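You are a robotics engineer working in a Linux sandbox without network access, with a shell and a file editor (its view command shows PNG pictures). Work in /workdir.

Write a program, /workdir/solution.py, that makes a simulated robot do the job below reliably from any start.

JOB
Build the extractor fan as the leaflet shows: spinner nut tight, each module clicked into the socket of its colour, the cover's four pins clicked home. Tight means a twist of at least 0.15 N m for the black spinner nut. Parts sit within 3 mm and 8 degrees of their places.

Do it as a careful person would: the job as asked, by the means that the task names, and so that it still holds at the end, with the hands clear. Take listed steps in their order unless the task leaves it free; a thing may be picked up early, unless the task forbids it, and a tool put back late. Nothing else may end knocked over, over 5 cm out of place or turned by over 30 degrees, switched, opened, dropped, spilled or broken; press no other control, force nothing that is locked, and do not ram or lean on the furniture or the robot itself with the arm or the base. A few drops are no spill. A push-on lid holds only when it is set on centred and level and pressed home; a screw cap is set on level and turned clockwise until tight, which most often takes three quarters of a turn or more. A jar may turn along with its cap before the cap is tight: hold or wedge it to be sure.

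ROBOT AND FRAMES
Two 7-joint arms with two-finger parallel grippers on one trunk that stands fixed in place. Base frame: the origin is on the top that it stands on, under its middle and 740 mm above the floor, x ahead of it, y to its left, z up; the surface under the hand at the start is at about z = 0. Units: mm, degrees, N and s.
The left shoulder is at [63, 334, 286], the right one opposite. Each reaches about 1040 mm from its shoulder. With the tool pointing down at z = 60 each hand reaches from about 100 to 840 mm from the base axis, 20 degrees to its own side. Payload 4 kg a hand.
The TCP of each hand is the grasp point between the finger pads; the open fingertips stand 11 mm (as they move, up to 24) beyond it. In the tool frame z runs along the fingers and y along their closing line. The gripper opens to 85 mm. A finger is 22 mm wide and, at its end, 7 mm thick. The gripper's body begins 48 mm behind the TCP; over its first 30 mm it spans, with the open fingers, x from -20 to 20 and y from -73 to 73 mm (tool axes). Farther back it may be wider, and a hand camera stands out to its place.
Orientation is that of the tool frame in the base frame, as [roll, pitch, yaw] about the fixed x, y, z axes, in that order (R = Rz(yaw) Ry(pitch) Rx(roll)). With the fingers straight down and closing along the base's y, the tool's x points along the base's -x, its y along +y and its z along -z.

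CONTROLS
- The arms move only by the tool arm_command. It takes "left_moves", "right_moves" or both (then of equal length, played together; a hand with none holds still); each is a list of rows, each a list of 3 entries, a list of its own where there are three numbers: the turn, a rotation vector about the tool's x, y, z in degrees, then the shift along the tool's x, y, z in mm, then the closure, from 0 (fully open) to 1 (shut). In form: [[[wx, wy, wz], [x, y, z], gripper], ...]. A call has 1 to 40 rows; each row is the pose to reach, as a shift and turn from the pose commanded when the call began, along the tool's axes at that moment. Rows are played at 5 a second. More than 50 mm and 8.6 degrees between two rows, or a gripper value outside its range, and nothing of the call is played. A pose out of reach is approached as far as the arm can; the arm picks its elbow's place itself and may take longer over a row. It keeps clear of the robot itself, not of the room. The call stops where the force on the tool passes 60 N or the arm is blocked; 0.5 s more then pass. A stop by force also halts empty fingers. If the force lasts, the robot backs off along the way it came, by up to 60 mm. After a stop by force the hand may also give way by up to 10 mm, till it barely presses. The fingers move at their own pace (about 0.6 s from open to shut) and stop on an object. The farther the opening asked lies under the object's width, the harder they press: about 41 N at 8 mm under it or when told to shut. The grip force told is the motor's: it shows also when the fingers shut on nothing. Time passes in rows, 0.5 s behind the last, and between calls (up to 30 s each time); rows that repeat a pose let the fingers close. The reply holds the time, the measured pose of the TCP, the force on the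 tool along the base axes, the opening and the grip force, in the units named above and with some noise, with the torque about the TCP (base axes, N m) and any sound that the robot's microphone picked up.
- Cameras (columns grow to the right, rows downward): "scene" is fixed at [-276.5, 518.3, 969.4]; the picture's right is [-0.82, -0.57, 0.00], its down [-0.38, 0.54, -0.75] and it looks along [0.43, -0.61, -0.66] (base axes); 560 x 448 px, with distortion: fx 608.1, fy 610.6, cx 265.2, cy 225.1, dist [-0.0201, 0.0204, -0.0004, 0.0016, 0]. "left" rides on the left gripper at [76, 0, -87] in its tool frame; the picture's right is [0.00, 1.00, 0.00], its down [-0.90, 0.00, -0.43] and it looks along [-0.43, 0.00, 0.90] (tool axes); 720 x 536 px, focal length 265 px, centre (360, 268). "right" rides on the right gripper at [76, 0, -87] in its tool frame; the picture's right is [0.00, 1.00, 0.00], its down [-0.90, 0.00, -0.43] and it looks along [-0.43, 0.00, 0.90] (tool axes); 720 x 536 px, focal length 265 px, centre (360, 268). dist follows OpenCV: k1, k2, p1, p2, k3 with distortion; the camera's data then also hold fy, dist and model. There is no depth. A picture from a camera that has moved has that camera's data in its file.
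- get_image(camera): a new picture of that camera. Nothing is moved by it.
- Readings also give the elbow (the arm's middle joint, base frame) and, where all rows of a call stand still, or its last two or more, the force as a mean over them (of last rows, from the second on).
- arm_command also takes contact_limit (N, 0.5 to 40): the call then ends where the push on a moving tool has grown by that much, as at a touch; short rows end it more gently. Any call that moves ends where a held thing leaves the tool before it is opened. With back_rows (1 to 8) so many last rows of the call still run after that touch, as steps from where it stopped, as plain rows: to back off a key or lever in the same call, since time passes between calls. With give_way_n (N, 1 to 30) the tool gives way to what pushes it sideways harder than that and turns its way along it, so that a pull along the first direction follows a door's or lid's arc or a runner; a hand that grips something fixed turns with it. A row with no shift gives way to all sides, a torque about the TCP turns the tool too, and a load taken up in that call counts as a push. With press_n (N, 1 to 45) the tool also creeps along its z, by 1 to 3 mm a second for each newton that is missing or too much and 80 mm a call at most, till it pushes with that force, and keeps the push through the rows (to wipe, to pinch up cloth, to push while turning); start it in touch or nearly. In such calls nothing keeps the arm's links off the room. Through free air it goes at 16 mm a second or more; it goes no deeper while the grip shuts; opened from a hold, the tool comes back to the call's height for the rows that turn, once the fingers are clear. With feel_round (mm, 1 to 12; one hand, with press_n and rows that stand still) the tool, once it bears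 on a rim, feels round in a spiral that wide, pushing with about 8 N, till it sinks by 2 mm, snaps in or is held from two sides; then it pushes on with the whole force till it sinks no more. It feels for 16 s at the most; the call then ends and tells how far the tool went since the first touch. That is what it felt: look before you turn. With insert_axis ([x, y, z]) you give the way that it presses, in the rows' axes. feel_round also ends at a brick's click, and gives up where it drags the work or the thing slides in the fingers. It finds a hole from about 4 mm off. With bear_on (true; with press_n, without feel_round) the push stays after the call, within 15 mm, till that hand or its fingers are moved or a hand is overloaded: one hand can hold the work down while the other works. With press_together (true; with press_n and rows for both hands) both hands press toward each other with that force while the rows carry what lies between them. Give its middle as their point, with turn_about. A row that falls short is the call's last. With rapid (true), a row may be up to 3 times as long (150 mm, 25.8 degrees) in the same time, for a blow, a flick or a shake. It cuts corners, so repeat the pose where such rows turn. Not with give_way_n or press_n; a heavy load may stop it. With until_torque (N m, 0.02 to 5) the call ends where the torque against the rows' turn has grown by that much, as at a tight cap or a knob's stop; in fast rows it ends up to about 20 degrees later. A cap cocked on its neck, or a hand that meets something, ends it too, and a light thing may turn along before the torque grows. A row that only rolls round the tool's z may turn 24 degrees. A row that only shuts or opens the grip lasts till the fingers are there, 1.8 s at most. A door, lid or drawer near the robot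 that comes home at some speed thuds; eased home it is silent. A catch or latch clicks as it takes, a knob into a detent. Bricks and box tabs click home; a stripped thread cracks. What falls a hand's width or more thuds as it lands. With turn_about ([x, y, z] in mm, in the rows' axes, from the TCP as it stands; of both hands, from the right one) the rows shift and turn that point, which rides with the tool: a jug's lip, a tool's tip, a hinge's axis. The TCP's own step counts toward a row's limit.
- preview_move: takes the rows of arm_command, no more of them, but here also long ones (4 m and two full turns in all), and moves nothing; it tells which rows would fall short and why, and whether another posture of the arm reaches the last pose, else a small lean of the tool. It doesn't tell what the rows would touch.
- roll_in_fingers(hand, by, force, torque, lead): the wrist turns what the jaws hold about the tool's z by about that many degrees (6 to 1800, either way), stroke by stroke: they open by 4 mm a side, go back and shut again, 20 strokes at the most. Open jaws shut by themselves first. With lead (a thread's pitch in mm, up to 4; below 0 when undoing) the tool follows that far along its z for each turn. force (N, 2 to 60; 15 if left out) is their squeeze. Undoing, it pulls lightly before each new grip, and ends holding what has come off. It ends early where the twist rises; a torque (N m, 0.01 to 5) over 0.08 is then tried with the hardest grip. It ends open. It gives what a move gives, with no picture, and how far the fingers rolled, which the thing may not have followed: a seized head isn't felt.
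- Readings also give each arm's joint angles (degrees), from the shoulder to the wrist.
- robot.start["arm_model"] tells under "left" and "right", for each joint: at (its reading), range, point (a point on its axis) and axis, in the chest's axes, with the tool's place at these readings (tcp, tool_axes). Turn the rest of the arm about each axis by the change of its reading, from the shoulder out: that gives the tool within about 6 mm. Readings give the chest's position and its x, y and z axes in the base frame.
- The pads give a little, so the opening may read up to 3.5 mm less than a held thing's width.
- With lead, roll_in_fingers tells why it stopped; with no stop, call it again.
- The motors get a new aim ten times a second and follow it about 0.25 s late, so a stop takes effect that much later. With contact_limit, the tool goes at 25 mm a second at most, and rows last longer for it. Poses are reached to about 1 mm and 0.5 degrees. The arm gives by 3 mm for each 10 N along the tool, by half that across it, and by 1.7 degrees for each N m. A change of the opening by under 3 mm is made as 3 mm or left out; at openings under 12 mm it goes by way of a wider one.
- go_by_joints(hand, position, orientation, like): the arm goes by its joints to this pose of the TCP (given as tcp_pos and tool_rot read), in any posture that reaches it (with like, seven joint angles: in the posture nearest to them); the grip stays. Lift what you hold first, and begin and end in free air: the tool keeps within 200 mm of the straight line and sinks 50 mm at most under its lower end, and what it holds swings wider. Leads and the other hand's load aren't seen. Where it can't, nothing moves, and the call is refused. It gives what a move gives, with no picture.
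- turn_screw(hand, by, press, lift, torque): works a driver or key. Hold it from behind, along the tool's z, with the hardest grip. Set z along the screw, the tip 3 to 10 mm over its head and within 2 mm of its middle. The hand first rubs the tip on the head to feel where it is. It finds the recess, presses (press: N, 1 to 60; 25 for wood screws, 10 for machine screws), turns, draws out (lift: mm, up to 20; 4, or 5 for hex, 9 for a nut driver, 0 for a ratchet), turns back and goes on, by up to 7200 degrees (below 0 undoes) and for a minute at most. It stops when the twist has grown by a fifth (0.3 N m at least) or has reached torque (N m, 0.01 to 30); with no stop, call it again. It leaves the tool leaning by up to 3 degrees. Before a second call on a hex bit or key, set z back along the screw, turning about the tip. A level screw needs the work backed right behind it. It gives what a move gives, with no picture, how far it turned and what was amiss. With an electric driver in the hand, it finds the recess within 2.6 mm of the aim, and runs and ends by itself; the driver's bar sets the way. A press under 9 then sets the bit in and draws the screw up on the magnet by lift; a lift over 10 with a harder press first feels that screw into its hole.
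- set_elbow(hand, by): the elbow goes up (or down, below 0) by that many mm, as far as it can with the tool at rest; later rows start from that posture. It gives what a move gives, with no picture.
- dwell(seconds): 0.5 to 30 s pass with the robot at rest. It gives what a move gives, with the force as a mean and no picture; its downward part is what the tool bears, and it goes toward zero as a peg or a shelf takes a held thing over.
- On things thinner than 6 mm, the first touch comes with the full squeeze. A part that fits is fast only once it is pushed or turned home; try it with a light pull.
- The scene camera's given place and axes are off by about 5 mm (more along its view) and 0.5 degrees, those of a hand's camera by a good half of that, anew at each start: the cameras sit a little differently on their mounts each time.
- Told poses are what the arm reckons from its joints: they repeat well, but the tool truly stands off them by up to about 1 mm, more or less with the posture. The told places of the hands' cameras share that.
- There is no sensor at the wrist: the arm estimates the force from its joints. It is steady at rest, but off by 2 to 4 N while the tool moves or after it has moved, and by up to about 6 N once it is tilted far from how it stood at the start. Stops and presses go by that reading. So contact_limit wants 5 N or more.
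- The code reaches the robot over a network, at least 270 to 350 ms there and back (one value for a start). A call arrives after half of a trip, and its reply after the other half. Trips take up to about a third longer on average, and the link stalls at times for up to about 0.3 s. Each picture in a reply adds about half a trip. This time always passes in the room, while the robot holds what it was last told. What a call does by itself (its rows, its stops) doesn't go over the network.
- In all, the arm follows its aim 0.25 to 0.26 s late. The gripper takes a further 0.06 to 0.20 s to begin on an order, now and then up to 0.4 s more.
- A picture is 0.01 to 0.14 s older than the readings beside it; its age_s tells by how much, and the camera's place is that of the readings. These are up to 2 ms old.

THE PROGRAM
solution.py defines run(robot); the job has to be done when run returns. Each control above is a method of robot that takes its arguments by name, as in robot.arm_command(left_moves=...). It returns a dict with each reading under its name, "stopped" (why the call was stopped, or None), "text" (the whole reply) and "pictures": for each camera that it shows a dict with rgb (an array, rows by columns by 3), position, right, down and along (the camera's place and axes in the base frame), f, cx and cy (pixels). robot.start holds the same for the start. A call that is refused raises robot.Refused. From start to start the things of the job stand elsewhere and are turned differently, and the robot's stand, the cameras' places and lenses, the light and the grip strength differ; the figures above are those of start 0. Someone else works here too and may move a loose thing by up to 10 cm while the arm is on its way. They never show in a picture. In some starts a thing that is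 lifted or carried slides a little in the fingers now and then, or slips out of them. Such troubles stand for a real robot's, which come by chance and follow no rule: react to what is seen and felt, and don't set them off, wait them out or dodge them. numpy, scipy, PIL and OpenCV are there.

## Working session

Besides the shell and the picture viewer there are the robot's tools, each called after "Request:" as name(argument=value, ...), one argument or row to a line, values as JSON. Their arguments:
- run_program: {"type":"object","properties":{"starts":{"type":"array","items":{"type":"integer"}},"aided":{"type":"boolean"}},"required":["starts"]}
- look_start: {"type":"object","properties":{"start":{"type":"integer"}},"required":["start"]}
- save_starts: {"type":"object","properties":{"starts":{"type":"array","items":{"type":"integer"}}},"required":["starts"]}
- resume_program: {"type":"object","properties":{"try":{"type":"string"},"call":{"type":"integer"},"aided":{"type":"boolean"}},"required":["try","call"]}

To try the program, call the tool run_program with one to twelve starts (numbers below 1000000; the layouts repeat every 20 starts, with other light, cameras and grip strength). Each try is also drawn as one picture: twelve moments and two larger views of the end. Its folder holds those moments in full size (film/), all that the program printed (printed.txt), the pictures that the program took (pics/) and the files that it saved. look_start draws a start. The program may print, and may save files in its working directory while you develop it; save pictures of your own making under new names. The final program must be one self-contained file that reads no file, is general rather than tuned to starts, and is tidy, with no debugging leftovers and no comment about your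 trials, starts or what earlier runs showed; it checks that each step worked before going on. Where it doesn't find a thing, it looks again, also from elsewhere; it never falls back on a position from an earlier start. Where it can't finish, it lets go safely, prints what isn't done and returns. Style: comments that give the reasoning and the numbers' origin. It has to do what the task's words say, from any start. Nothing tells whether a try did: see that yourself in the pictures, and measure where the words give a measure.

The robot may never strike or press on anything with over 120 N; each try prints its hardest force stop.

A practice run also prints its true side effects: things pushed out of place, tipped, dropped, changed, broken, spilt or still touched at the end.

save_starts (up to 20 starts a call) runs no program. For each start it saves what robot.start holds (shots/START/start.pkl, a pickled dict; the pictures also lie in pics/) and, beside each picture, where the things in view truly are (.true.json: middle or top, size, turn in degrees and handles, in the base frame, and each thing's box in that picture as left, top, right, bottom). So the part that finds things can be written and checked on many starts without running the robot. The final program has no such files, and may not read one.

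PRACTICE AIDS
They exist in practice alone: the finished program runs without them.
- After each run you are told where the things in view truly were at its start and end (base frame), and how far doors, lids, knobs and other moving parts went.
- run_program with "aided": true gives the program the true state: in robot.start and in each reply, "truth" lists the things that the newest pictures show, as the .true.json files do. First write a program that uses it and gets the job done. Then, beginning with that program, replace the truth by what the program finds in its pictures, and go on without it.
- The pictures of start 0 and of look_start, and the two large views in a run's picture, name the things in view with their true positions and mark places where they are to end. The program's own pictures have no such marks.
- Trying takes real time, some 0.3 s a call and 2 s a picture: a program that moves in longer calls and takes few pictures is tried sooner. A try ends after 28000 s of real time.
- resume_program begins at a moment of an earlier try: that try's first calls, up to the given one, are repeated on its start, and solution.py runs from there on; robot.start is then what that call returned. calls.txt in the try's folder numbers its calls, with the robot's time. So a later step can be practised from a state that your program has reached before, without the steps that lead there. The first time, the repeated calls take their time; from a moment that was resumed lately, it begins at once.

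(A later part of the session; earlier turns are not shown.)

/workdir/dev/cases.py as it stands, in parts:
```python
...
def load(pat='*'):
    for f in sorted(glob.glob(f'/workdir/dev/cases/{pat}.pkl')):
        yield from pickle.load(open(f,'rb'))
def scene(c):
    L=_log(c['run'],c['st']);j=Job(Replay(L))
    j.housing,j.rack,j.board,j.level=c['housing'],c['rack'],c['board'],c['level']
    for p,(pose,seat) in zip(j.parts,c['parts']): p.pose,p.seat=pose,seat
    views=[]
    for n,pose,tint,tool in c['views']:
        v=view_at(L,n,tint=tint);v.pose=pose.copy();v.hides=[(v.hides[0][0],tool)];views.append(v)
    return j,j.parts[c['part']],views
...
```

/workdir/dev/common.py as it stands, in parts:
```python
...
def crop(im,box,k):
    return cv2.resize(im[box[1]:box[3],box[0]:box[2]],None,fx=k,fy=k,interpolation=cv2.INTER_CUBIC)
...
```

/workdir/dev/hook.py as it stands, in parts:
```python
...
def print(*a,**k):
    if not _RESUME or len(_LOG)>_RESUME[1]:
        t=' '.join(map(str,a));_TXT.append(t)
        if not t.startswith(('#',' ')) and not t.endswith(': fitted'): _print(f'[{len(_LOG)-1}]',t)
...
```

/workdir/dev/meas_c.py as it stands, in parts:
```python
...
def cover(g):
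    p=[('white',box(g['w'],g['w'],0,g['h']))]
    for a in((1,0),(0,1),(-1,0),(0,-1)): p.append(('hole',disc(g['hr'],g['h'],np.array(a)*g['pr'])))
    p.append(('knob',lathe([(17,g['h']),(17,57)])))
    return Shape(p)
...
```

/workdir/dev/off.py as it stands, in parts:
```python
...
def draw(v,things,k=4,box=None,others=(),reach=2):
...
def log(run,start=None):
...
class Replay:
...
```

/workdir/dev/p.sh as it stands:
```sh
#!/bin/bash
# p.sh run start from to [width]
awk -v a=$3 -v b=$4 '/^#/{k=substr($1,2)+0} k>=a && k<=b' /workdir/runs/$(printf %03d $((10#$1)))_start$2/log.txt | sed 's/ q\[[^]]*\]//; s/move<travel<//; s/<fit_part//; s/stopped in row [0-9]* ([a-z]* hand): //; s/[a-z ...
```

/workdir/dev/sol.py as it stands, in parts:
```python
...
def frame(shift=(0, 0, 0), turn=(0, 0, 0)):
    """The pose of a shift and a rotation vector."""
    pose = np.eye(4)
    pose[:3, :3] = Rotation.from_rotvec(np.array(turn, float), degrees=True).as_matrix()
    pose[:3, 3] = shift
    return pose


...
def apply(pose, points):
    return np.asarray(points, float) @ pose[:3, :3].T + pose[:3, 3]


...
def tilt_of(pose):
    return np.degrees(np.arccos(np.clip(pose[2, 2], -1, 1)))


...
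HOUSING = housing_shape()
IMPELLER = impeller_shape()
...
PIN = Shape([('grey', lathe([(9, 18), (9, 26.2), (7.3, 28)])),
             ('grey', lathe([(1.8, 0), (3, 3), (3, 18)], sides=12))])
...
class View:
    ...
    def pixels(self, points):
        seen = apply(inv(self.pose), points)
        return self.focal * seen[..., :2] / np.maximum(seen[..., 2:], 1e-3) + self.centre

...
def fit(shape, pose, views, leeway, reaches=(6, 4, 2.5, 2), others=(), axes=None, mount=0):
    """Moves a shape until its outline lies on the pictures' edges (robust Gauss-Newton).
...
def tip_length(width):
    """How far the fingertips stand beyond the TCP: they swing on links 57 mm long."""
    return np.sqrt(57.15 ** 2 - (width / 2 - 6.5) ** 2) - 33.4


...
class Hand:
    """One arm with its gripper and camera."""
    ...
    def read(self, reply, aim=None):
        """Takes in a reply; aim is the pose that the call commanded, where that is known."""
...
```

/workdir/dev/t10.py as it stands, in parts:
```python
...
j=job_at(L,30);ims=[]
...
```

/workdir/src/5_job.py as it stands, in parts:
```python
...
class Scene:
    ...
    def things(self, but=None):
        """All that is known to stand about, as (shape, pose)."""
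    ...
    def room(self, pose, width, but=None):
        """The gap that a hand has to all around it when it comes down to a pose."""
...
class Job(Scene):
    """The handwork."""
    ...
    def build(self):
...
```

```bash
cd /workdir; grep -n "IMPELLER\|true_up\|roll<" runs/030_start52/log.txt | cut -c1-170 | tail -14; echo; dev/p.sh 30 53 196 250 150 | grep -v "folded\|make_way\|raise_elbow" | awk '!(/true/ && seen[$0]++)' | head -60
```

```text
157:   fit check_load IMPELLER n119 sup 0.89 shown 0.73 at [ 264.3 -209.7   85.9] yaw 60.0 tilt 0.3 moved [-0.4 -0.3  0. ]
158:   fit check_load IMPELLER n119 sup 0.90 shown 0.73 at [ 264.3 -209.8   86. ] yaw 60.0 tilt 0.5 moved [-0.4 -0.3  0.2]
168:   fit inspect IMPELLER n126 sup 0.86 shown 0.96 at [ 264.3 -211.    48. ] yaw 60.6 tilt 0.2 moved [ 0.2 -0.2  0.2]
234:#176 431.6 l roll<run_down<fit_part [265.4, -208.8, 101.9] y-75 w38.5 F[0.4, 0.4, 0.0] q[46, 57, -49, 73, 42, 69, 158]  fingers rolled: 900.0 strokes: 6
235:#177 502.0 l roll<run_down<fit_part [265.7, -210.9, 99.5] y-32 w38.5 F[0.8, 1.4, -0.5] q[49, 55, -43, 72, 37, 66, 119]  fingers rolled: 857.0 strokes: 6
246:   fit inspect IMPELLER n185 sup 0.87 shown 0.91 at [ 264.9 -209.9   46.6] yaw 55.9 tilt 0.7 moved [ 0.6  1.  -1.5]
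261:#198 550.3 l roll<tighten<fit_part [264.4, -209.9, 98.0] y165 w38.9 F[0.1, 1.4, 0.5] q[80, 48, 20, 75, -18, 60, -41]  fingers rolled: 70.0 strokes: 2
263:#200 560.5 l roll<tighten<fit_part [264.8, -210.9, 97.6] y165 w38.9 F[-0.7, -1.3, -0.3] q[76, 48, 13, 74, -10, 60, -47]  fingers rolled: 70.0 strokes: 2
265:#202 570.8 l roll<tighten<fit_part [264.3, -210.1, 96.9] y165 w38.9 F[1.3, -0.7, -0.1] q[73, 47, 7, 74, -6, 58, -50]  fingers rolled: 70.0 strokes: 2
267:#204 581.3 l roll<tighten<fit_part [264.8, -209.6, 97.2] y165 w38.9 F[1.4, -0.6, -0.6] q[71, 47, 4, 74, -3, 59, -52]  fingers rolled: 70.0 strokes: 2
269:#206 591.6 l roll<tighten<fit_part [264.3, -210.3, 97.7] y165 w38.5 F[0.4, -0.3, 0.1] q[70, 47, 2, 74, -1, 58, -53]  fingers rolled: 70.0 strokes: 2
271:#208 602.2 l roll<tighten<fit_part [264.3, -209.3, 96.1] y165 w38.5 F[0.4, -0.7, 0.5] q[70, 47, 1, 74, -1, 58, -54]  fingers rolled: 70.0 strokes: 2
273:#210 620.2 l roll<tighten<fit_part [265.4, -210.3, 98.3] y-136 w38.5 F[1.7, 0.0, -0.3] q[77, 48, 16, 74, -14, 60, -104]  fingers rolled: 46.0 strokes: 2 stopped: the 
275:#212 635.8 l roll<tighten<fit_part [264.4, -210.5, 97.1] y-170 w38.5 F[0.7, -1.0, 0.2] q[73, 47, 7, 74, -6, 59, -75]  fingers rolled: 45.0 strokes: 2 stopped: the twi

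#196 l set_in [208.2, -154.9, 159.3] y90 w17.9 
#197 l lower<travel<set_in [208.3, -154.4, 110.1] y90 w17.9 12 
 true orange termi [209.0, -155.0, 87.0] yaw -90.0 tilt 0
 fit check_load orange n198 sup 0.97 shown 0.31 at [ 208. -154.2 74.4] yaw 0.1 tilt 0.1 moved [-0.3 0.3 0.1]
 fit check_load orange n198 sup 0.97 shown 0.32 at [ 208. -154.2 74.5] yaw 0.0 tilt 0.5 moved [-0.3 0.3 0.2]
 fit track HOUSING n198 sup 0.85 shown 0.56 at [ 264.5 -211.3 53.7] yaw 0.7 tilt 0.0 moved [-2.6 -1. -0. ]
drop orange module at [ 208. -157. 107.]
#199 l move<set_in [208.5, -157.0, 107.4] y91 w0.0 
orange module: the orange module slipped out of the fingers
#200 l move<withdraw<recover [206.4, -156.3, 162.9] y91 w0.0 
#201 l look_at [250.1, -173.6, 194.1] y111 w0.0 
 true orange termi [208.0, -156.0, 67.0] yaw -88.0 tilt 59
 fit track HOUSING n202 sup 0.76 shown 0.61 at [ 263.2 -211. 53.6] yaw 1.5 tilt 0.0 moved [-1.3 0.3 -0.1]
#204 r look_at [388.4, -620.7, 279.3] y139 w0.0 
#206 r look_at [213.7, -149.9, 195.8] y-131 w0.0 
#208 r look_at [215.6, -161.6, 196.1] y139 w0.0 
#210 r look_at [204.5, -152.8, 196.3] y-72 w0.0 
#211 r look_at [202.0, -151.1, 196.2] y-40 w0.0 
#213 r look_at [202.1, -151.2, 196.1] y-41 w0.0 
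#215 r look_at [241.5, -253.2, 141.6] y-71 w0.0 
 made out orange module n216 score 1.18 [ 208.8 -155.7 66.4] tilt 59 axis 2
#217 r look_at [226.8, -230.7, 167.1] y-91 w0.0 OOR: row 6 (row 6: joint 4 at its end (1 is at the shoulder); short by 6.0 mm and 4.0 degrees)
orange module: the right hand did not arrive: it fell short
#218 r recover [226.7, -230.6, 167.1] y-91 w0.0 
#220 r recover [389.5, -330.8, 380.8] y-180 w0.0 
#221 r unwind<recover<persist [389.6, -330.8, 380.7] y-180 w0.0 
#222 r look_at [389.4, -330.9, 380.9] y-180 w0.0 
#224 r look_at [250.5, -218.7, 198.5] y-150 w0.0 
 fit track HOUSING n225 sup 0.98 shown 0.53 at [ 265. -210. 53.] yaw 1.2 tilt 0.0 moved [ 1.8 0.9 -0.6]
#226 r look_at [250.7, -218.7, 198.7] y-150 w0.0 
#228 r look_at [230.1, -132.8, 191.1] y-131 w0.0 
#230 r look_at [230.1, -132.9, 191.2] y-131 w0.0 
#232 r look_at [241.0, -161.6, 228.8] y169 w0.0 
#234 r look_at [200.7, -125.8, 229.6] y-71 w0.0 
#236 r look_at [244.1, -251.8, 141.6] y-71 w0.0 
 made out orange module n237 score 1.30 [ 208.8 -155.7 66.7] tilt 59 axis 2
#240 l look_at [207.1, -115.4, 198.4] y108 w0.0 
#243 l take [225.2, -153.5, 150.8] y6 w38.1 
#244 l take [225.6, -155.3, 119.5] y1 w38.1 
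 fit take orange n245 sup 0.50 shown 0.59 at [ 196.3 -156.7 59.2] yaw 1.6 tilt 59.3 moved [-1.3 -0.7 -0.9]
 fit take orange n245 sup 0.96 shown 0.55 at [ 196.4 -156.6 59.2] yaw 1.5 tilt 59.3 moved [ 0.1 0.1 -0. ]
#246 l move<take [225.1, -156.4, 111.2] y1 w38.1 
#247 l lower<take [224.9, -156.3, 80.4] y1 w38.1 7 
#248 l open_to<take [225.6, -155.6, 80.3] y1 w30.0 
orange module: the fingers closed on 30 mm, not on the orange module
#249 l open_to<withdraw<recover [225.1, -155.6, 80.4] y1 w50.4 
#250 l move<withdraw<recover [270.9, -153.5, 119.3] y1 w50.4 
```

```bash
cd /workdir; dev/p.sh 30 56 80 266 150 | grep -v "folded\|make_way\|raise_elbow\|look_at \|track" | awk '!(/true/ && seen[$0]++)' | head -90
```

```text
#80 l lower<take [243.3, -82.6, 44.7] y90 w32.0 7 
#81 l open_to<take [243.3, -82.6, 44.7] y90 w17.9 
drop red module at [243. -82. 66.]
#82 l move<rise<take [243.0, -82.1, 66.3] y90 w0.0 
red module: the red module slipped out of the fingers
#83 l move<withdraw<recover [243.3, -82.4, 126.8] y90 w0.0 
 true red fuse mod [265.0, -85.0, 18.0] yaw -90.0 tilt 90
 made out red module n97 score 1.17 [265.5 -86.2 18.6] tilt 90 axis -1
#100 r take [279.6, -86.8, 67.8] y180 w37.8 
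 fit take red n101 sup 0.79 shown 1.00 at [251.9 -85.7 18.2] yaw -0.9 tilt 89.6 moved [-0.7 0.3 -0.3]
 fit take red n101 sup 0.84 shown 1.00 at [251.7 -85.7 18.2] yaw -0.9 tilt 89.6 moved [-0.2 -0. 0. ]
#102 r move<take [278.5, -86.3, 60.0] y180 w37.8 
#103 r lower<take [278.8, -86.4, 44.2] y180 w37.8 7 touch
red module: the fingers met something over the red module
#104 r move<withdraw<recover [317.9, -87.3, 89.7] y180 w37.8 
 made out red module n115 score 1.30 [265.4 -85.7 18.6] tilt 89 axis -0
#124 l take [279.9, -85.3, 67.3] y-180 w38.1 
 fit take red n125 sup 0.75 shown 1.00 at [249.8 -83.3 18.2] yaw -0.9 tilt 88.6 moved [-2.6 2.3 -0.1]
 fit take red n125 sup 0.80 shown 1.00 at [249.8 -83.7 18.2] yaw -0.3 tilt 88.6 moved [ 0. -0.3 -0. ]
#126 l move<take [277.2, -84.3, 60.0] y-180 w38.1 
#127 l lower<take [277.6, -84.4, 43.5] y180 w38.1 7 touch
red module: the fingers met something over the red module
#128 l move<withdraw<recover [316.1, -84.5, 90.1] y-180 w38.1 
 made out red module n142 score 1.29 [265.2 -85.7 18.6] tilt 90 axis -0
#151 l take [277.3, -84.6, 149.7] y6 w38.1 
#152 l take [277.1, -86.2, 67.9] y0 w38.1 
 fit take red n153 sup 0.86 shown 1.00 at [250.2 -83.1 19.2] yaw 0.1 tilt 90.1 moved [-2. 2.6 0.6]
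 fit take red n153 sup 1.00 shown 1.00 at [250.3 -83.1 19.2] yaw 0.2 tilt 90.1 moved [ 0.1 -0. -0. ]
#154 l move<take [275.1, -82.8, 61.4] y0 w38.1 
#155 l lower<take [275.9, -83.0, 41.7] y0 w38.1 7 touch
#156 l open_to<take [275.8, -83.0, 41.8] y0 w24.0 
#157 l move<rise<take [275.5, -82.9, 63.8] y0 w24.0 
red module: the red module has to be turned over first
#158 l set_down [275.1, -82.2, 156.7] y0 w24.0 
#160 l set_down [333.3, -7.8, 165.3] y68 w24.0 
#161 l set_down [339.7, -0.5, 166.3] y75 w24.0 
#162 l lower<travel<set_down [340.6, 0.5, 68.5] y75 w24.0 12 touch
red module: the red module met something on its way down
#163 l set_down [341.2, 0.9, 64.2] y75 w24.0 
#164 l lower<set_down<recover [341.7, 0.7, 61.8] y76 w24.0 7 touch
#165 l open_to<let_go<set_down [341.5, 1.1, 61.6] y76 w38.1 
#166 l move<rise<let_go [341.5, 1.4, 98.0] y76 w38.1 
 true red fuse mod [349.0, -4.0, 18.0] yaw -113.0 tilt 90
 made out red module n179 score 0.93 [347.5 -3.7 18.5] tilt 89 axis -23
#185 r take [358.0, -9.2, 149.2] y-22 w37.8 
#186 r take [357.7, -8.9, 68.1] y-23 w37.8 
 fit take red n187 sup 1.00 shown 1.00 at [337.6 -0.7 19.1] yaw -23.6 tilt 89.0 moved [ 2.1 -2.1 0.8]
 fit take red n187 sup 1.00 shown 1.00 at [337.7 -0.8 19.1] yaw -23.6 tilt 89.0 moved [ 0.1 -0.1 -0. ]
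#188 r move<take [360.3, -11.6, 61.4] y-23 w37.8 
#189 r lower<take [360.5, -11.3, 37.3] y-23 w37.8 7 
#190 r open_to<take [360.5, -11.3, 37.2] y-23 w24.0 
#191 r move<rise<take [360.9, -10.9, 58.9] y-23 w24.0 
red module: the red module has to be turned over first
#192 r set_down [360.8, -11.5, 151.5] y-23 w24.0 
#194 r set_down [350.4, -5.4, 159.0] y-127 w24.0 
#195 r set_down [340.6, -0.5, 164.4] y135 w24.0 
#196 r lower<travel<set_down [340.1, -0.2, 56.5] y135 w24.0 12 
#197 r lower<set_down<recover [340.8, 0.7, 44.5] y135 w24.0 7 touch
#198 r open_to<let_go<set_down [340.0, -0.2, 44.3] y135 w38.1 
#199 r move<rise<let_go [340.4, -0.9, 79.8] y135 w38.1 
 true red fuse mod [328.0, 12.0, 22.0] yaw 23.0 tilt 180
 made out red module n215 score 0.97 [326.4 13. 22.9] tilt 178 axis -0
#221 r take [331.9, -1.7, 74.5] y-65 w38.1 
 fit take red n222 sup 0.80 shown 1.00 at [328.7 10.8 34.9] yaw -247.4 tilt 178.2 moved [ 2.7 -2.2 -0.9]
 fit take red n222 sup 0.96 shown 1.00 at [328.8 10.7 34.9] yaw -247.3 tilt 178.2 moved [ 0.1 -0.1 -0. ]
#223 r move<take [335.8, -3.7, 66.4] y-66 w38.1 
#224 r lower<take [335.0, -3.1, 33.8] y-66 w38.1 7 
#225 r open_to<take [335.1, -3.1, 33.9] y-66 w24.0 
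#226 r move<rise<take [335.4, -3.8, 56.5] y-66 w24.0 
red module: the red module has to be turned over first
#230 r set_down [335.2, -3.4, 150.2] y-66 w24.0 
#232 r set_down [339.3, -0.5, 149.8] y-139 w24.0 
#233 r set_down [340.5, -0.1, 149.9] y-150 w24.0 
#234 r lower<travel<set_down [340.0, -0.3, 56.6] y-150 w24.0 12 
#235 r lower<set_down<recover [340.1, 0.1, 35.4] y-150 w24.0 7 touch
#236 r open_to<let_go<set_down [340.1, 0.1, 35.3] y-150 w38.1 
#237 r move<rise<let_go [340.3, -0.2, 71.5] y-150 w38.1 
 true red fuse mod [330.0, -6.0, 18.0] yaw -60.0 tilt 90
 made out red module n250 score 1.07 [330.1 -7. 18.5] tilt 90 axis -150
#260 l take [314.5, -16.0, 66.0] y-151 w38.1 
#261 l take [314.5, -15.7, 66.4] y-150 w38.1 
 fit take red n262 sup 0.89 shown 1.00 at [339.4 0.7 19.1] yaw 29.7 tilt 89.9 moved [-2. 1.3 0.6]
 fit take red n262 sup 0.93 shown 1.00 at [339.5 0.6 19.1] yaw 29.8 tilt 89.9 moved [ 0. -0.1 -0. ]
#263 l move<take [313.9, -14.6, 58.9] y-150 w38.1 
#264 l lower<take [312.6, -14.8, 33.0] y-150 w38.1 7 
#265 l open_to<take [312.6, -14.7, 33.1] y-150 w24.0 
#266 l move<rise<take [313.0, -15.0, 55.2] y-150 w24.0 
red module: the red module has to be turned over first
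red module: FAILED
```

```bash
cd /workdir; for s in 53 55 57 58 59; do echo == $s; grep -B1 "fell short" runs/030_start$s/log.txt | grep '^#' | sed 's/ F\[[^]]*\]//' | cut -c1-230 | head -9; done
```

```text
== 53
#217 444.4 r move<travel<look_at [226.8, -230.7, 167.1] y-91 w0.0 q[-98, -9, -78, 145, -39, 53, 138]  right hand out of reach, approached as far as the arm can: row 6 (row 6: joint 4 at its end (1 is at the shoulder); short by 6.0
== 55
#108 214.8 r move<travel<look_at [161.5, -347.6, 225.4] y180 w48.1 q[2, -26, 7, 140, 3, 66, 2]  right hand out of reach, approached as far as the arm can: row 12 (row 12: the arm would meet the robot's body; short by 8.0 mm and 6.
#124 248.7 r move<travel<look_at [176.7, -288.0, 218.6] y127 w48.1 q[20, -22, -14, 140, 5, 61, -88]  right hand out of reach, approached as far as the arm can: row 20 (row 20: the arm would meet the robot's body; short by 5.0 mm a
#163 330.2 r move<travel<look_at [154.8, -347.9, 208.8] y-142 w48.1 q[6, -21, 4, 142, 5, 64, 33]  right hand out of reach, approached as far as the arm can: row 7 (row 7: the arm would meet the robot's body; short by 11.0 mm and 5
#172 349.8 r move<travel<look_at [155.8, -284.1, 206.0] y154 w48.1 q[10, -26, -12, 144, -3, 60, -44]  right hand out of reach, approached as far as the arm can: row 17 (row 17: the arm would meet the robot's body; short by 8.0 mm 
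#457 1008.9 r move<travel<make_way [345.8, -628.9, 242.9] y110 w32.0 q[-175, -45, -86, 100, -46, 81, 25]  right hand out of reach, approached as far as the arm can: row 9 (row 9: joint 1 at its end (1 is at the shoulder); short by
#550 1200.4 r move<travel<look_at [307.2, -339.2, 151.1] y148 w0.0 q[2, 0, -11, 146, 30, 25, -72]  right hand out of reach, approached as far as the arm can: row 1 (row 1: joint 4 at its end (1 is at the shoulder); short by 4.0 mm
#619 1362.6 r move<travel<look_at [226.1, -409.0, 164.4] y-141 w0.0 q[-72, -1, -6, 146, -32, 46, 130]  right hand out of reach, approached as far as the arm can: row 2 (row 2: joint 4 at its end (1 is at the shoulder); short by 43
#1053 2379.6 r move<travel<make_way [391.8, -610.9, 281.2] y140 w32.0 q[-176, -45, -88, 87, 135, -92, -135]  right hand out of reach, approached as far as the arm can: row 3 (row 3: joint 1 at its end (1 is at the shoulder); short
#1088 2464.7 l move<travel<look_at [298.3, 91.6, 149.8] y127 w31.7 q[23, 11, -22, 132, -174, -24, -176]  left hand out of reach, approached as far as the arm can: row 20 (row 20: joint 5, 7 at its end (1 is at the shoulder); short
== 57
#93 181.5 r move<travel<look_at [161.9, -347.7, 228.2] y177 w48.0 q[7, -28, 9, 140, 4, 66, -4]  right hand out of reach, approached as far as the arm can: row 12 (row 12: the arm would meet the robot's body; short by 4.0 mm and 3.
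== 58
#169 355.4 l move<rise<press [266.7, -147.5, 115.9] y90 w0.0 q[63, 40, -6, 87, 5, 54, 20]  
#724 1702.2 r move<travel<look_at [165.1, -348.1, 221.5] y-178 w32.1 q[-14, -24, -2, 140, -1, 65, 14]  right hand out of reach, approached as far as the arm can: row 11 (row 11: the arm would meet the robot's body; short by 4.0 mm
#750 1765.5 l move<travel<set_in [202.5, -356.4, 140.9] y88 w18.1 q[59, 67, -63, 48, 56, 77, -8]  left hand out of reach, approached as far as the arm can: row 3 (row 3: the arm would meet the other arm; short by 6.0 mm and 0.0 de
#751 1768.7 l move<travel<set_down [202.7, -355.9, 154.8] y88 w18.1 q[58, 80, -104, 47, 94, 97, -13]  left hand out of reach, approached as far as the arm can: row 2 (row 2: the arm would meet the other arm; short by 14.0 mm and 0
#752 1770.3 l move<travel<set_down [202.7, -355.9, 154.9] y88 w18.1 q[58, 80, -104, 47, 94, 97, -13]  left hand out of reach, approached as far as the arm can: row 1 (row 1: the arm would meet the other arm; short by 14.0 mm and 0
#753 1771.7 l move<travel<set_down [202.7, -355.9, 154.9] y88 w18.1 q[58, 80, -104, 47, 94, 97, -13]  left hand out of reach, approached as far as the arm can: row 1 (row 1: the arm would meet the other arm; short by 14.0 mm and 0
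#754 1773.1 l move<travel<set_down [202.7, -355.9, 154.9] y88 w18.1 q[58, 80, -104, 47, 94, 97, -13]  left hand out of reach, approached as far as the arm can: row 1 (row 1: the arm would meet the other arm; short by 14.0 mm and 0
#755 1774.5 l move<travel<set_down [202.7, -355.9, 154.9] y88 w18.1 q[58, 80, -104, 47, 94, 97, -13]  left hand out of reach, approached as far as the arm can: row 1 (row 1: the arm would meet the other arm; short by 14.0 mm and 0
#757 1777.0 l move<travel<make_way [202.7, -355.9, 155.0] y88 w18.1 q[58, 80, -104, 47, 94, 97, -13]  left hand out of reach, approached as far as the arm can: row 1 (row 1: the arm would meet the other arm; short by 14.0 mm and 0
== 59
#140 309.0 r move<travel<take [295.6, -397.0, 150.1] y133 w31.6 q[-76, 16, -88, 145, 56, 38, -104]  right hand out of reach, approached as far as the arm can: row 8 (row 8: joint 4 at its end (1 is at the shoulder); short by 2.0 m
#191 433.0 r move<travel<take [294.5, -394.0, 150.0] y136 w31.6 q[-80, 13, -88, 145, 51, 35, -94]  right hand out of reach, approached as far as the arm can: row 8 (row 8: joint 4 at its end (1 is at the shoulder); short by 2.0 mm
```

```bash
cd /workdir; dev/p.sh 30 58 118 200 170 | grep -v "folded\|make_way\|raise_elbow\|look_at \|track" | awk '!(/true/ && seen[$0]++)' | head -48; grep '^#16[5-9] ' runs/030_start58/log.txt | cut -c1-260
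```

```text
#118 l open_to<take [204.1, -397.0, 57.2] y59 w17.6 
drop pin 2 at [ 204. -397. 79.]
#119 l move<rise<take [203.9, -396.8, 79.0] y59 w0.0 
pin 2: the pin 2 slipped out of the fingers
#120 l move<withdraw<recover [213.9, -379.2, 135.1] y59 w0.0 
 made out pin 2 n137 score 1.09 [ 204.1 -400.5 24.2] tilt 4 axis 24
#143 l take [206.7, -396.6, 80.7] y76 w32.1 
 fit take PIN_IN_RACK n144 sup 0.94 shown 1.00 at [ 201.1 -402.1 10.6] yaw -0.0 tilt 3.9 moved [-2.1 -1.2 0.4]
 fit take PIN_IN_RACK n144 sup 0.94 shown 1.00 at [ 201.1 -402.1 10.6] yaw -0.1 tilt 3.9 moved [-0.1 0. 0. ]
#145 l move<take [205.0, -397.8, 72.9] y76 w32.1 
#146 l lower<take [204.9, -397.4, 55.4] y76 w32.1 7 
#147 l open_to<take [204.8, -397.3, 55.3] y76 w18.1 
#148 l move<rise<take [204.9, -397.4, 77.7] y76 w18.1 
#149 l set_in [264.0, -141.1, 170.2] y120 w18.1 
#150 l lower<travel<set_in [265.1, -141.1, 150.7] y120 w18.1 12 
 true grey push pi [266.0, -143.0, 120.0] yaw -32.0 tilt 4
 fit check_load PIN n151 sup 0.64 shown 0.66 at [ 265.8 -144.1 105.7] yaw 47.7 tilt 0.6 moved [-1.1 -0.1 -0.1]
 fit check_load PIN n151 sup 0.92 shown 0.68 at [ 264. -141.3 101.6] yaw 47.8 tilt 3.0 moved [-2.9 2.7 -4.1]
#152 l move<set_in [264.9, -143.0, 147.0] y118 w18.1 
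 true grey push pi [268.0, -146.0, 117.0] yaw -34.0 tilt 4
 fit check_load PIN n153 sup 0.92 shown 0.63 at [ 266.4 -144.8 97.9] yaw 43.3 tilt 1.1 moved [ 0.7 0.3 -0. ]
 fit check_load PIN n153 sup 0.89 shown 0.63 at [ 266.2 -144. 96.8] yaw 43.0 tilt 1.8 moved [ 0.5 1.1 -1.2]
#154 l move<set_in [266.1, -143.0, 143.7] y120 w18.1 
#155 l lower<set_in [265.5, -143.5, 135.3] y120 w18.1 7 touch
#156 l lower<_fit_part [265.8, -143.5, 134.6] y120 w18.1 15 touch
#157 l open_to<let_go [265.7, -143.5, 134.3] y120 w32.4 
#158 l move<rise<let_go [265.4, -143.8, 165.1] y120 w32.4 
#159 l press [266.2, -145.8, 152.2] y90 w0.0 
 true grey push pi [284.0, -148.0, 100.0] yaw -137.0 tilt 70
#161 l move<press [266.7, -147.1, 141.1] y90 w0.0 
#162 l lower<press [266.8, -147.4, 115.9] y90 w0.0 22 
#163 l lower<press [266.8, -147.5, 116.0] y90 w0.0 
#164 l lower<press [266.8, -147.5, 115.8] y90 w0.0 31 
#165 l lower<press [266.1, -147.2, 116.0] y90 w0.0 
#166 l lower<press [266.5, -147.3, 115.7] y90 w0.0 40 
#167 l lower<press [266.6, -147.4, 116.0] y90 w0.0 
#168 l press<_fit_part [266.6, -147.4, 115.6] y90 w0.0 
#169 l move<rise<press [266.7, -147.5, 115.9] y90 w0.0 
pin 2: the left hand did not arrive: it fell short
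#170 l move<withdraw<recover [266.2, -147.1, 175.4] y90 w0.0 
 true grey push pi [289.0, -143.0, 100.0] yaw -139.0 tilt 70
 made out pin 2 n188 score 0.46 [ 269.6 -170.5 82.5] tilt 3 axis 127
 recognised pin 2 n193 at [417.7 -79.3 11.6] yaw -1.5 tilt 0
#165 347.0 l lower<press<fit_part [266.1, -147.2, 116.0] y90 w0.0 F[2.9, 0.5, 1.0] q[63, 40, -5, 87, 4, 54, 20]  
#166 349.7 l lower<press<fit_part [266.5, -147.3, 115.7] y90 w0.0 F[-0.7, 10.1, 29.0] q[63, 40, -6, 87, 4, 54, 20] 40 
#167 350.9 l lower<press<fit_part [266.6, -147.4, 116.0] y90 w0.0 F[3.1, 0.5, 1.3] q[63, 40, -6, 87, 4, 54, 20]  
#168 353.7 l press<fit_part<_fit_part [266.6, -147.4, 115.6] y90 w0.0 F[-2.6, 15.3, 45.2] q[63, 40, -6, 87, 5, 54, 20]  
#169 355.4 l move<rise<press [266.7, -147.5, 115.9] y90 w0.0 F[3.1, 0.3, 1.1] q[63, 40, -6, 87, 5, 54, 20]  
```

```bash
cd /workdir; dev/p.sh 30 59 62 166 170 | grep -v "folded\|make_way\|raise_elbow\|look_at \|track" | awk '!(/true/ && seen[$0]++)' | head -48; grep 'fit track' runs/030_start59/log.txt | awk '{print $4,$11,$12,$13,$14}' | head -12 | tr '\n' ';'; echo;  grep 'fit track' runs/030_start55/log.txt | awk '{print $4,$6,$11,$12,$13,$14,$15,$16}' | tail -9 | tr '\n' ';'; grep -c "force" runs/030_start55/log.txt
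```

```text
#62 l move<rise<take [201.6, -354.0, 77.2] y61 w17.7 
drop pin 1 at [ 329. -210. 169.]
#63 l set_in [329.3, -210.1, 168.7] y120 w0.0 
pin 1: the pin 1 slipped out of the fingers
 true grey push pi [415.0, -234.0, 18.0] yaw 91.0 tilt 90
 made out pin 1 n77 score 0.85 [ 412.5 -235. 19.1] tilt 95 axis 1
#80 r take [419.6, -235.2, 67.0] y-179 w32.0 
 fit take PIN n81 sup 0.77 shown 1.00 at [ 399.1 -234.9 20.1] yaw -0.2 tilt 95.3 moved [ 0.5 0.2 -0.3]
 fit take PIN n81 sup 0.79 shown 1.00 at [ 399.1 -234.7 20.1] yaw -0.5 tilt 95.3 moved [-0. 0.2 -0. ]
#82 r move<take [419.7, -235.1, 57.7] y-180 w32.0 
#83 r lower<take [419.7, -234.8, 38.3] y-180 w32.0 7 
#84 r open_to<take [419.7, -234.8, 38.5] y-180 w17.7 
#85 r move<rise<take [420.0, -235.1, 59.9] y-180 w17.7 
pin 1: the pin 1 has to be turned over first
#86 r set_down [319.2, -419.1, 154.3] y-90 w17.7 
#87 r lower<travel<set_down [319.4, -419.3, 61.0] y-90 w17.7 12 
#88 r lower<set_down<recover [319.8, -418.9, 38.6] y-90 w17.7 7 touch
#89 r open_to<let_go<set_down [319.8, -418.9, 38.5] y-90 w31.6 
#90 r move<rise<let_go [319.3, -419.4, 68.9] y-90 w31.6 
 true grey push pi [320.0, -422.0, 18.0] yaw 179.0 tilt 90
 made out pin 1 n105 score 0.96 [ 318.2 -422.4 18.8] tilt 92 axis 88
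#111 l take [317.5, -401.8, 67.5] y88 w32.0 
 fit take PIN n112 sup 0.70 shown 1.00 at [ 319.8 -435.4 19.3] yaw 88.4 tilt 91.8 moved [2.1 1. 0.1]
 fit take PIN n112 sup 0.82 shown 1.00 at [ 319.8 -435.2 19.3] yaw 88.4 tilt 91.8 moved [-0. 0.2 -0. ]
#113 l move<take [320.1, -400.8, 59.7] y88 w32.0 
#114 l lower<take [320.0, -401.7, 56.6] y88 w32.0 7 touch
pin 1: the fingers met something over the pin 1
#115 l move<withdraw<recover [321.1, -357.5, 98.2] y88 w32.0 
 true grey push pi [320.0, -420.0, 18.0] yaw 179.0 tilt 90
 made out pin 1 n132 score 0.94 [ 318. -420.7 19.1] tilt 92 axis 88
#138 r take [278.3, -394.5, 147.9] y163 w31.6 
#140 r take [295.6, -397.0, 150.1] y133 w31.6 OOR: row 8 (row 8: joint 4 at its end (1 is at the shoulder); short by 2.0 mm and 5.0 degrees)
pin 1: the right hand did not arrive: it fell short
#141 r recover [295.6, -396.9, 150.1] y133 w31.6 
#143 r recover [390.1, -329.5, 379.2] y-180 w31.6 
#144 r unwind<recover<persist [390.3, -329.7, 379.5] y-180 w31.6 
 made out pin 1 n155 score 0.96 [ 317.9 -420.9 19.1] tilt 92 axis 89
#162 l take [318.9, -399.9, 67.3] y89 w32.0 
 fit take PIN n163 sup 0.67 shown 1.00 at [ 319.6 -433.6 19.5] yaw 89.2 tilt 92.1 moved [ 2. 1.3 -0. ]
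 fit take PIN n163 sup 0.81 shown 1.00 at [ 319.7 -433.6 19.5] yaw 89.5 tilt 92.1 moved [ 0.1 0. -0. ]
#164 l move<take [320.2, -398.6, 59.6] y89 w32.0 
#165 l lower<take [319.2, -399.8, 54.9] y89 w32.0 7 touch
pin 1: the fingers met something over the pin 1
#166 l move<withdraw<recover [320.8, -355.6, 96.6] y89 w32.0 
n33 263. -210.8 53.4] yaw;n65 265.6 -209.5 49.9] yaw;n92 263.3 -211.2 49.6] yaw;n119 265.1 -206.5 50. ];n146 263. -207.9 49.7] yaw;n170 264.6 -203.4 50. ];n197 262.4 -205. 49.7] yaw;n225 264.3 -198.1 49.9] yaw;n307 263.5 -196.2 50.1] yaw;n364 261.7 -197.8 49.9] yaw;n366 261.6 -197.9 49.8] yaw;n373 261.3 -197.9 49.8] yaw;
n1070 0.95 264.6 -207.9 50.5] yaw 1.0 tilt;n1097 0.97 264.6 -208. 50.5] yaw 1.0 tilt;n1133 0.93 263.6 -205.8 49.2] yaw 0.3 tilt;n1135 0.92 263.7 -206.1 49.3] yaw 0.3 tilt;n1158 0.97 265.1 -208.8 50.2] yaw 1.3 tilt;n1187 0.66 272. -205.5 50.2] yaw 5.3 tilt;n1189 0.09 271.4 -206.5 50.3] yaw 4.3 tilt;n1196 0.32 269.9 -213.5 51.2] yaw 9.7 tilt;n1212 0.31 269.5 -213.4 51.2] yaw 9.8 tilt;0
```

```bash
cd /workdir/dev; cat > t25.py <<'EOF'
import re,glob
print('chosen slides')
for f in sorted(glob.glob('/workdir/runs/02[579]_*/log.txt')):
    L=open(f).read().split('\n');st=f.split('/')[-2]
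    for a,b in zip(L,L[1:]):
        if 'fit check_load' in a and 'fit check_load' in b and a.split()[3]==b.split()[3]:
            sa,sb=float(a.split()[5]),float(b.split()[5])
            if sb>sa+0.12 or sa<0.7: print(st,a.split()[2:4],sa,sb,a.split('moved')[1],b.split('moved')[1],b.split('tilt')[1].split()[0])
print('impeller')
for f in sorted(glob.glob('/workdir/runs/0[23][790]_*/log.txt')):
    if '020_' in f: continue
    L=open(f).read().split('\n');st=f.split('/')[-2];h=None;out=[]
    for l in L:
        if 'fit track HOUSING' in l: h=float(l.split('yaw')[1].split()[0])
        if 'fit inspect IMPELLER' in l: out.append(round((float(l.split('yaw')[1].split()[0])-h+30)%60-30,1))
        if 'true_up' in l and 'T' not in out: out.append('T')
    if len(out)>1: print(st[4:],out,end='; ')
EOF
python t25.py
```

```text
chosen slides
025_start24 ['PIN', 'n292'] 0.76 0.92  [ 0.3  0.6 -0.1]  [-1.8  3.8 -3.5] 5.2
025_start28 ['COVER', 'n263'] 0.47 0.92  [-0.5 -1.  -0.5]  [-0.2  1.1 -3.9] 0.4
027_start30 ['COVER', 'n235'] 0.37 0.9  [ 0.  -0.  -0.1]  [ 0.5  0.3 -4. ] 0.1
027_start34 ['MOTOR', 'n41'] 0.64 0.74  [-0.8 -0.3  0.1]  [-0.2 -1.5  2.4] 2.3
027_start34 ['MOTOR', 'n43'] 0.58 0.63  [-0.1 -0.6 -0. ]  [ 0.3 -1.2  0.4] 1.2
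027_start34 ['PIN', 'n291'] 0.63 0.86  [ 0.1 -0.5 -0.1]  [-0.1 -0.1 -0.9] 0.6
027_start38 ['red', 'n138'] 0.79 1.0  [-0.1 -1.2 -0.6]  [ 0.   0.3 -2.3] 2.3
027_start39 ['PIN', 'n295'] 0.6 0.85  [ 0.1 -0.5  0.1]  [ 0.9 -2.3  1.8] 2.9
029_start40 ['orange', 'n193'] 0.56 0.59  [-0.1 -0.  -0. ]  [-0.1  0.1 -0.2] 0.4
029_start40 ['orange', 'n195'] 0.66 0.68  [ 0. -0.  0.]  [-0.  -0.5  0.6] 0.8
029_start40 ['PIN', 'n294'] 0.75 0.97  [ 0.9  0.8 -0.1]  [-0.8  3.6 -2.9] 4.8
029_start44 ['COVER', 'n253'] 0.15 0.9  [-0.2 -0.7 -0.3]  [-0.6 -0.2 -3.7] 0.2
029_start46 ['MOTOR', 'n45'] 0.66 0.68  [-0.3 -0.3  0.1]  [ 0.2 -1.   1.4] 1.2
029_start46 ['NUT', 'n83'] 0.77 0.97  [-0.7 -0.2  0. ]  [-1.   0.9 -0.6] 2.6
029_start46 ['green', 'n172'] 0.62 0.62  [ 0.  0. -0.]  [-0.   0.3 -0.5] 0.6
029_start46 ['PIN', 'n301'] 0.69 0.69  [ 0.3  0.1 -0.1]  [0.8 0.7 0.4] 0.9
029_start46 ['PIN', 'n357'] 0.67 0.63  [-0.6  0.2 -0.1]  [-1.3  3.3 -3.6] 4.1
029_start46 ['PIN', 'n359'] 0.68 0.76  [-1.2 -0.2 -0.1]  [-1.5  3.2 -3.7] 4.2
029_start47 ['PIN', 'n353'] 0.84 0.97  [ 0.3  0.9 -0.1]  [-0.4  3.9 -2.5] 4.8
029_start47 ['PIN', 'n355'] 0.61 0.82  [ 0.1 -0.8  0.2]  [ 0.4 -2.5  1.3] 2.7
029_start50 ['PIN', 'n309'] 0.67 0.82  [-1.8  0.3 -0.1]  [-3.3  2.7 -3.1] 3.3
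029_start50 ['PIN', 'n311'] 0.85 1.0  [-0.  -0.4 -0. ]  [-0.5  1.1 -1.8] 2.9
029_start51 ['PIN', 'n298'] 0.57 0.62  [ 0.2 -1.2  0.5]  [ 0.5 -1.   1.3] 3.2
029_start51 ['PIN', 'n325'] 0.68 0.75  [ 1.5 -0.4 -0.3]  [ 1.  -0.9 -0.7] 1.4
029_start51 ['PIN', 'n354'] 0.53 0.79  [-1.2  0.1 -0.1]  [-2.1  3.4 -3.4] 4.1
impeller
start27 [-0.2, -15.3, 'T']; start29 [-0.1, -2.4]; start30 [-0.1, -1.5]; start31 [-0.3, -2.8]; start32 [0.0, -1.1]; start33 [0.0, -3.1, 'T']; start34 [0.0, -3.3, 'T']; start35 [-0.2, -2.7]; start37 [-0.2, -4.4, 'T']; start38 [-0.2, -0.5]; start39 [-0.2, -1.2]; start40 [0.0, -1.9]; start41 [0.3, -1.9]; start42 [-2.5, 3.5, 'T']; start43 [0.2, -2.8]; start44 [-0.1, -2.7]; start45 [-0.6, -2.3]; start46 [0.3, 1.3]; start47 [-0.3, -2.5]; start48 [-0.1, -5.1, 'T']; start49 [-0.3, -2.1]; start50 [-1.3, -3.2, 'T']; start51 [0.1, -2.4]; start52 [0.7, -1.5]; start54 [0.1, -2.3]; start60 [-1.8, -3.5, 'T']; start61 [0.0, -2.1]; start62 [0.2, -0.3]; start63 [-0.2, -4.0, 'T']; 
```

```bash
cd /workdir/dev; cat > t26.py <<'EOF'
from off import *
L=log(30,59);j=Job(Replay(L));j.housing=frame((264,-210,53));j.board=np.float32([(180,-526),(450,-526),(450,106),(180,106)])
j.cover.seat=frame(j.cover.home)
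for n in (113,114,165):
    r=L[n][2];p=frame(r['left_tcp_pos']);p[:3,:3]=Rotation.from_euler('xyz',r['left_tool_rot'],degrees=True).as_matrix()
    print(n,p[:3,3],'lean',round(180-tilt_of(p)),'room',j.room(p,32).round(1),r['left_wrist_force'],r['left_moment'],r['left_elbow'])
    print('  cover edge in tool frame',apply(inv(p),[(320,-294,92),(264,-276,104),(264,-240,107)]).round())
L=log(30,56)
for n in (103,127,155):
    r=L[n][2];s='right' if n==103 else 'left';p=frame(r[s+'_tcp_pos']);p[:3,:3]=Rotation.from_euler('xyz',r[s+'_tool_rot'],degrees=True).as_matrix()
    j.cover.seat=None
    print(n,p[:3,3],'lean',round(180-tilt_of(p)),'room',j.room(p,38).round(1),r[s+'_wrist_force'],r[s+'_moment'],'post',apply(inv(p),[(265,-137,89),(331,-203,89),(323,-140,60)]).round().tolist())
EOF
python t26.py
```

```text
113 [ 320.1 -400.8   59.7] lean 45 room 28.0 [1.6, 0.4, 2.3] [0.26, 0.27, -0.2] [321.9, 61.8, 477.1]
  cover edge in tool frame [[ -53.    3.  -98.]
 [ -56.   59. -118.]
 [ -79.   60. -146.]]
114 [ 320.  -401.7   56.6] lean 45 room 25.5 [0.0, -0.8, 1.3] [0.26, 0.08, -0.21] [321.7, 59.9, 475.0]
  cover edge in tool frame [[ -52.    3. -101.]
 [ -55.   59. -121.]
 [ -79.   60. -148.]]
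165 [ 319.2 -399.8   54.9] lean 45 room 23.9 [0.6, -1.5, 1.2] [0.38, 0.12, -0.06] [308.0, 53.0, 483.2]
  cover edge in tool frame [[ -49.    1. -101.]
 [ -53.   57. -121.]
 [ -77.   57. -149.]]
103 [278.8 -86.4  44.2] lean 40 room 0.8 [1.0, -0.7, 1.0] [0.36, 0.0, 0.11] post [[-39.0, 50.0, -26.0], [12.0, 115.0, -70.0], [24.0, 53.0, -41.0]]
127 [277.6 -84.4  43.5] lean 40 room 0.5 [-0.4, -1.3, 2.1] [0.2, -0.25, -0.02] post [[-39.0, 53.0, -27.0], [12.0, 118.0, -70.0], [24.0, 55.0, -42.0]]
155 [275.9 -83.   41.7] lean 35 room 1.8 [-1.1, 0.0, 1.6] [0.08, -0.29, 0.07] post [[36.0, -53.0, -33.0], [-17.0, -119.0, -72.0], [-28.0, -57.0, -43.0]]
```

```bash
cd /workdir/dev; for p in "40 292 300" "47 351 359" "50 307 315" "51 352 360"; do set -- $p; echo "== $1"; ./p.sh 29 $1 $2 $3 140 | grep -v "track" ; done 2>&1 | cut -c1-130 | head -70
```

```text
== 40
#292 l set_in [263.9, -139.9, 170.5] y120 w17.7 
#293 l lower<travel<set_in [262.9, -140.2, 151.7] y120 w17.7 12 
 true grey push pi [266.0, -144.0, 119.0] yaw -30.0 tilt 2
 fit check_load PIN n294 sup 0.75 shown 0.57 at [ 266.1 -143.4 105.3] yaw 56.6 tilt 1.2 moved [ 0.9 0.8 -0.1]
 fit check_load PIN n294 sup 0.97 shown 0.59 at [ 264.4 -140.7 102.4] yaw 57.8 tilt 4.8 moved [-0.8 3.6 -2.9]
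#295 l move<set_in [262.4, -140.6, 147.3] y122 w17.7 
 true grey push pi [266.0, -147.0, 115.0] yaw -28.0 tilt 4
 fit check_load PIN n296 sup 0.95 shown 0.70 at [ 265.5 -145.2 98.4] yaw 60.0 tilt 0.2 moved [ 0.3 -0.5 0.1]
 fit check_load PIN n296 sup 0.92 shown 0.67 at [ 265.9 -146. 98.8] yaw 60.2 tilt 1.5 moved [ 0.7 -1.2 0.6]
#297 l move<set_in [262.8, -139.0, 144.2] y122 w17.7 
#298 l lower<set_in [262.5, -139.2, 132.7] y122 w17.7 7 touch
#299 l lower<_fit_part [262.7, -139.1, 126.2] y122 w17.7 15 touch
#300 l open_to<let_go [262.7, -139.1, 126.2] y122 w31.6 
== 47
#351 l set_in [263.1, -139.7, 170.4] y106 w17.6 
#352 l lower<travel<set_in [263.3, -140.2, 151.8] y106 w17.6 12 
 true grey push pi [264.0, -144.0, 119.0] yaw -44.0 tilt 0
 fit check_load PIN n353 sup 0.84 shown 0.55 at [ 264.8 -143.5 105.9] yaw 44.7 tilt 0.5 moved [ 0.3 0.9 -0.1]
 fit check_load PIN n353 sup 0.97 shown 0.54 at [ 264.1 -140.5 103.4] yaw 44.5 tilt 4.8 moved [-0.4 3.9 -2.5]
#354 l move<set_in [263.6, -140.1, 146.7] y108 w17.6 
 true grey push pi [265.0, -147.0, 115.0] yaw -42.0 tilt 4
 fit check_load PIN n355 sup 0.61 shown 0.70 at [ 265.2 -145.1 98.7] yaw 46.6 tilt 0.1 moved [ 0.1 -0.8 0.2]
 fit check_load PIN n355 sup 0.82 shown 0.71 at [ 265.6 -146.7 99.9] yaw 47.3 tilt 2.7 moved [ 0.4 -2.5 1.3]
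#356 l move<set_in [263.5, -139.7, 141.9] y107 w17.6 
#357 l lower<set_in [263.7, -139.9, 129.6] y107 w17.6 7 
#358 l lower<set_in [263.7, -139.9, 129.6] y107 w17.6 
#359 l lower<_fit_part [263.5, -139.8, 122.7] y107 w17.6 15 heard: snap touch
== 50
#307 l set_in [265.4, -140.6, 170.5] y117 w17.6 
#308 l lower<travel<set_in [265.3, -140.8, 149.6] y117 w17.6 12 
 true grey push pi [267.0, -144.0, 119.0] yaw -33.0 tilt 1
 fit check_load PIN n309 sup 0.67 shown 0.61 at [ 265.6 -144.8 103.6] yaw 61.4 tilt 1.5 moved [-1.8 0.3 -0.1]
 fit check_load PIN n309 sup 0.82 shown 0.67 at [ 264.1 -142.5 100.6] yaw 61.4 tilt 3.3 moved [-3.3 2.7 -3.1]
#310 l move<set_in [266.9, -142.7, 146.2] y113 w17.6 
 true grey push pi [270.0, -147.0, 115.0] yaw -37.0 tilt 4
 fit check_load PIN n311 sup 0.85 shown 0.68 at [ 267.8 -146.2 97.2] yaw 58.1 tilt 0.3 moved [-0. -0.4 -0. ]
 fit check_load PIN n311 sup 1.00 shown 0.68 at [ 267.3 -144.7 95.4] yaw 57.9 tilt 2.9 moved [-0.5 1.1 -1.8]
#312 l move<set_in [267.2, -141.6, 144.8] y112 w17.6 
#313 l lower<set_in [267.2, -141.6, 136.6] y112 w17.6 7 touch
#314 l lower<_fit_part [267.2, -142.1, 136.4] y112 w17.6 15 touch
#315 l open_to<let_go [267.0, -141.9, 136.7] y112 w31.6 
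== 51
#352 l set_in [262.3, -271.9, 169.4] y105 w18.2 
#353 l lower<travel<set_in [262.5, -272.1, 150.2] y105 w18.2 12 
 true grey push pi [264.0, -276.0, 120.0] yaw -46.0 tilt 1
 fit check_load PIN n354 sup 0.53 shown 0.57 at [ 262.4 -276.1 104.6] yaw 48.1 tilt 1.3 moved [-1.2 0.1 -0.1]
 fit check_load PIN n354 sup 0.79 shown 0.63 at [ 261.5 -272.9 101.3] yaw 47.9 tilt 4.1 moved [-2.1 3.4 -3.4]
#355 l move<set_in [262.9, -273.0, 145.9] y102 w18.2 
 true grey push pi [265.0, -279.0, 116.0] yaw -49.0 tilt 4
 fit check_load PIN n356 sup 0.76 shown 0.69 at [ 263.3 -276.7 97. ] yaw 45.6 tilt 0.3 moved [-0.2 0.1 -0.1]
 fit check_load PIN n356 sup 0.81 shown 0.68 at [ 262.9 -274.8 95.8] yaw 45.8 tilt 4.3 moved [-0.6 2. -1.3]
#357 l move<set_in [262.8, -273.1, 142.9] y101 w18.2 
#358 l lower<set_in [263.3, -272.8, 134.7] y101 w18.2 7 touch
#359 l lower<_fit_part [263.4, -274.1, 125.4] y101 w17.5 15 
#360 l lower<_fit_part [263.3, -274.1, 125.4] y101 w17.5 
```

```bash
cd /workdir/dev; cat > dump_loads.py <<'EOF'
"""stores every check_load call of some runs (replayed with the code that ran them)"""
from off import *
import io,contextlib
out=[]
look=Hand.look
def _look(self):
    v=look(self);v.n=R.n;return v
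Hand.look=_look
cl=Job.check_load
def _cl(self,hand,view):
    part=hand.load
    out.append(dict(run=run,st=st,n=view.n,part=self.parts.index(part),tool=hand.pose,held=hand.held.copy(),width=hand.width,vpose=view.pose.copy(),tint=view.tint,
       housing=self.housing,rack=self.rack,board=self.board,level=self.level,parts=[(p.pose,p.seat) for p in self.parts],views=[(view.n,view.pose.copy(),view.tint,view.hides[0][1])]))
    cl(self,hand,view)
Job.check_load=_cl
run=29
for st in range(40,52):
    L=log(run,st);R=Replay(L);j=Job(R)
    try:
        with contextlib.redirect_stdout(io.StringIO()): j.build()
    except Done: pass
    print(st,R.n,len(L),len(out))
pickle.dump(out,open('loads29.pkl','wb'))
EOF
OMP_NUM_THREADS=1 python dump_loads.py | tr '\n' ';'
```

```text
40 361 362 24;41 373 374 48;42 373 374 72;43 365 366 96;44 373 374 122;45 421 422 146;46 372 373 170;47 423 424 198;48 374 375 222;49 372 373 246;50 374 375 270;51 369 370 294;
```

```bash
cd /workdir/dev; cat > t27.py <<'EOF'
from cases import *
C=pickle.load(open('loads29.pkl','rb'))
def setup(c):
    j,part,(view,)=scene(c);others=j.things(but=part)
    pads=c['tool']@frame((0,0,tip_length(c['width'])-4));return j,part,view,others,pads,c['tool']@c['held']
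if __name__=='__main__':
    ims=[]
    for st,n in ((40,294),(47,353),(50,309),(51,354)):
        c=next(c for c in C if c['st']==st and c['n']==n);j,part,view,others,pads,guess=setup(c)
        a=fit(PIN,guess,[view],(0.7,0.5,0.4,0,0,5),(3,2),others,pads);b=fit(PIN,guess,[view],(3,0.5,3,0.5,5,5),(14,9,6,4,2.5,2),others,pads)
        u=np.int32(view.pixels(apply(guess,(0,0,16))));box=np.r_[u-(30,34),u+(30,42)]
        ims.append(np.vstack([crop(np.uint8(view.rgb),box,5)]+[draw(view,[(PIN,m.pose)],5,box,others) for m in (a,b)]))
    cv2.imwrite('/workdir/v/m.png',np.hstack(ims)[...,::-1])
EOF
python t27.py
```

```text
(no output)
```

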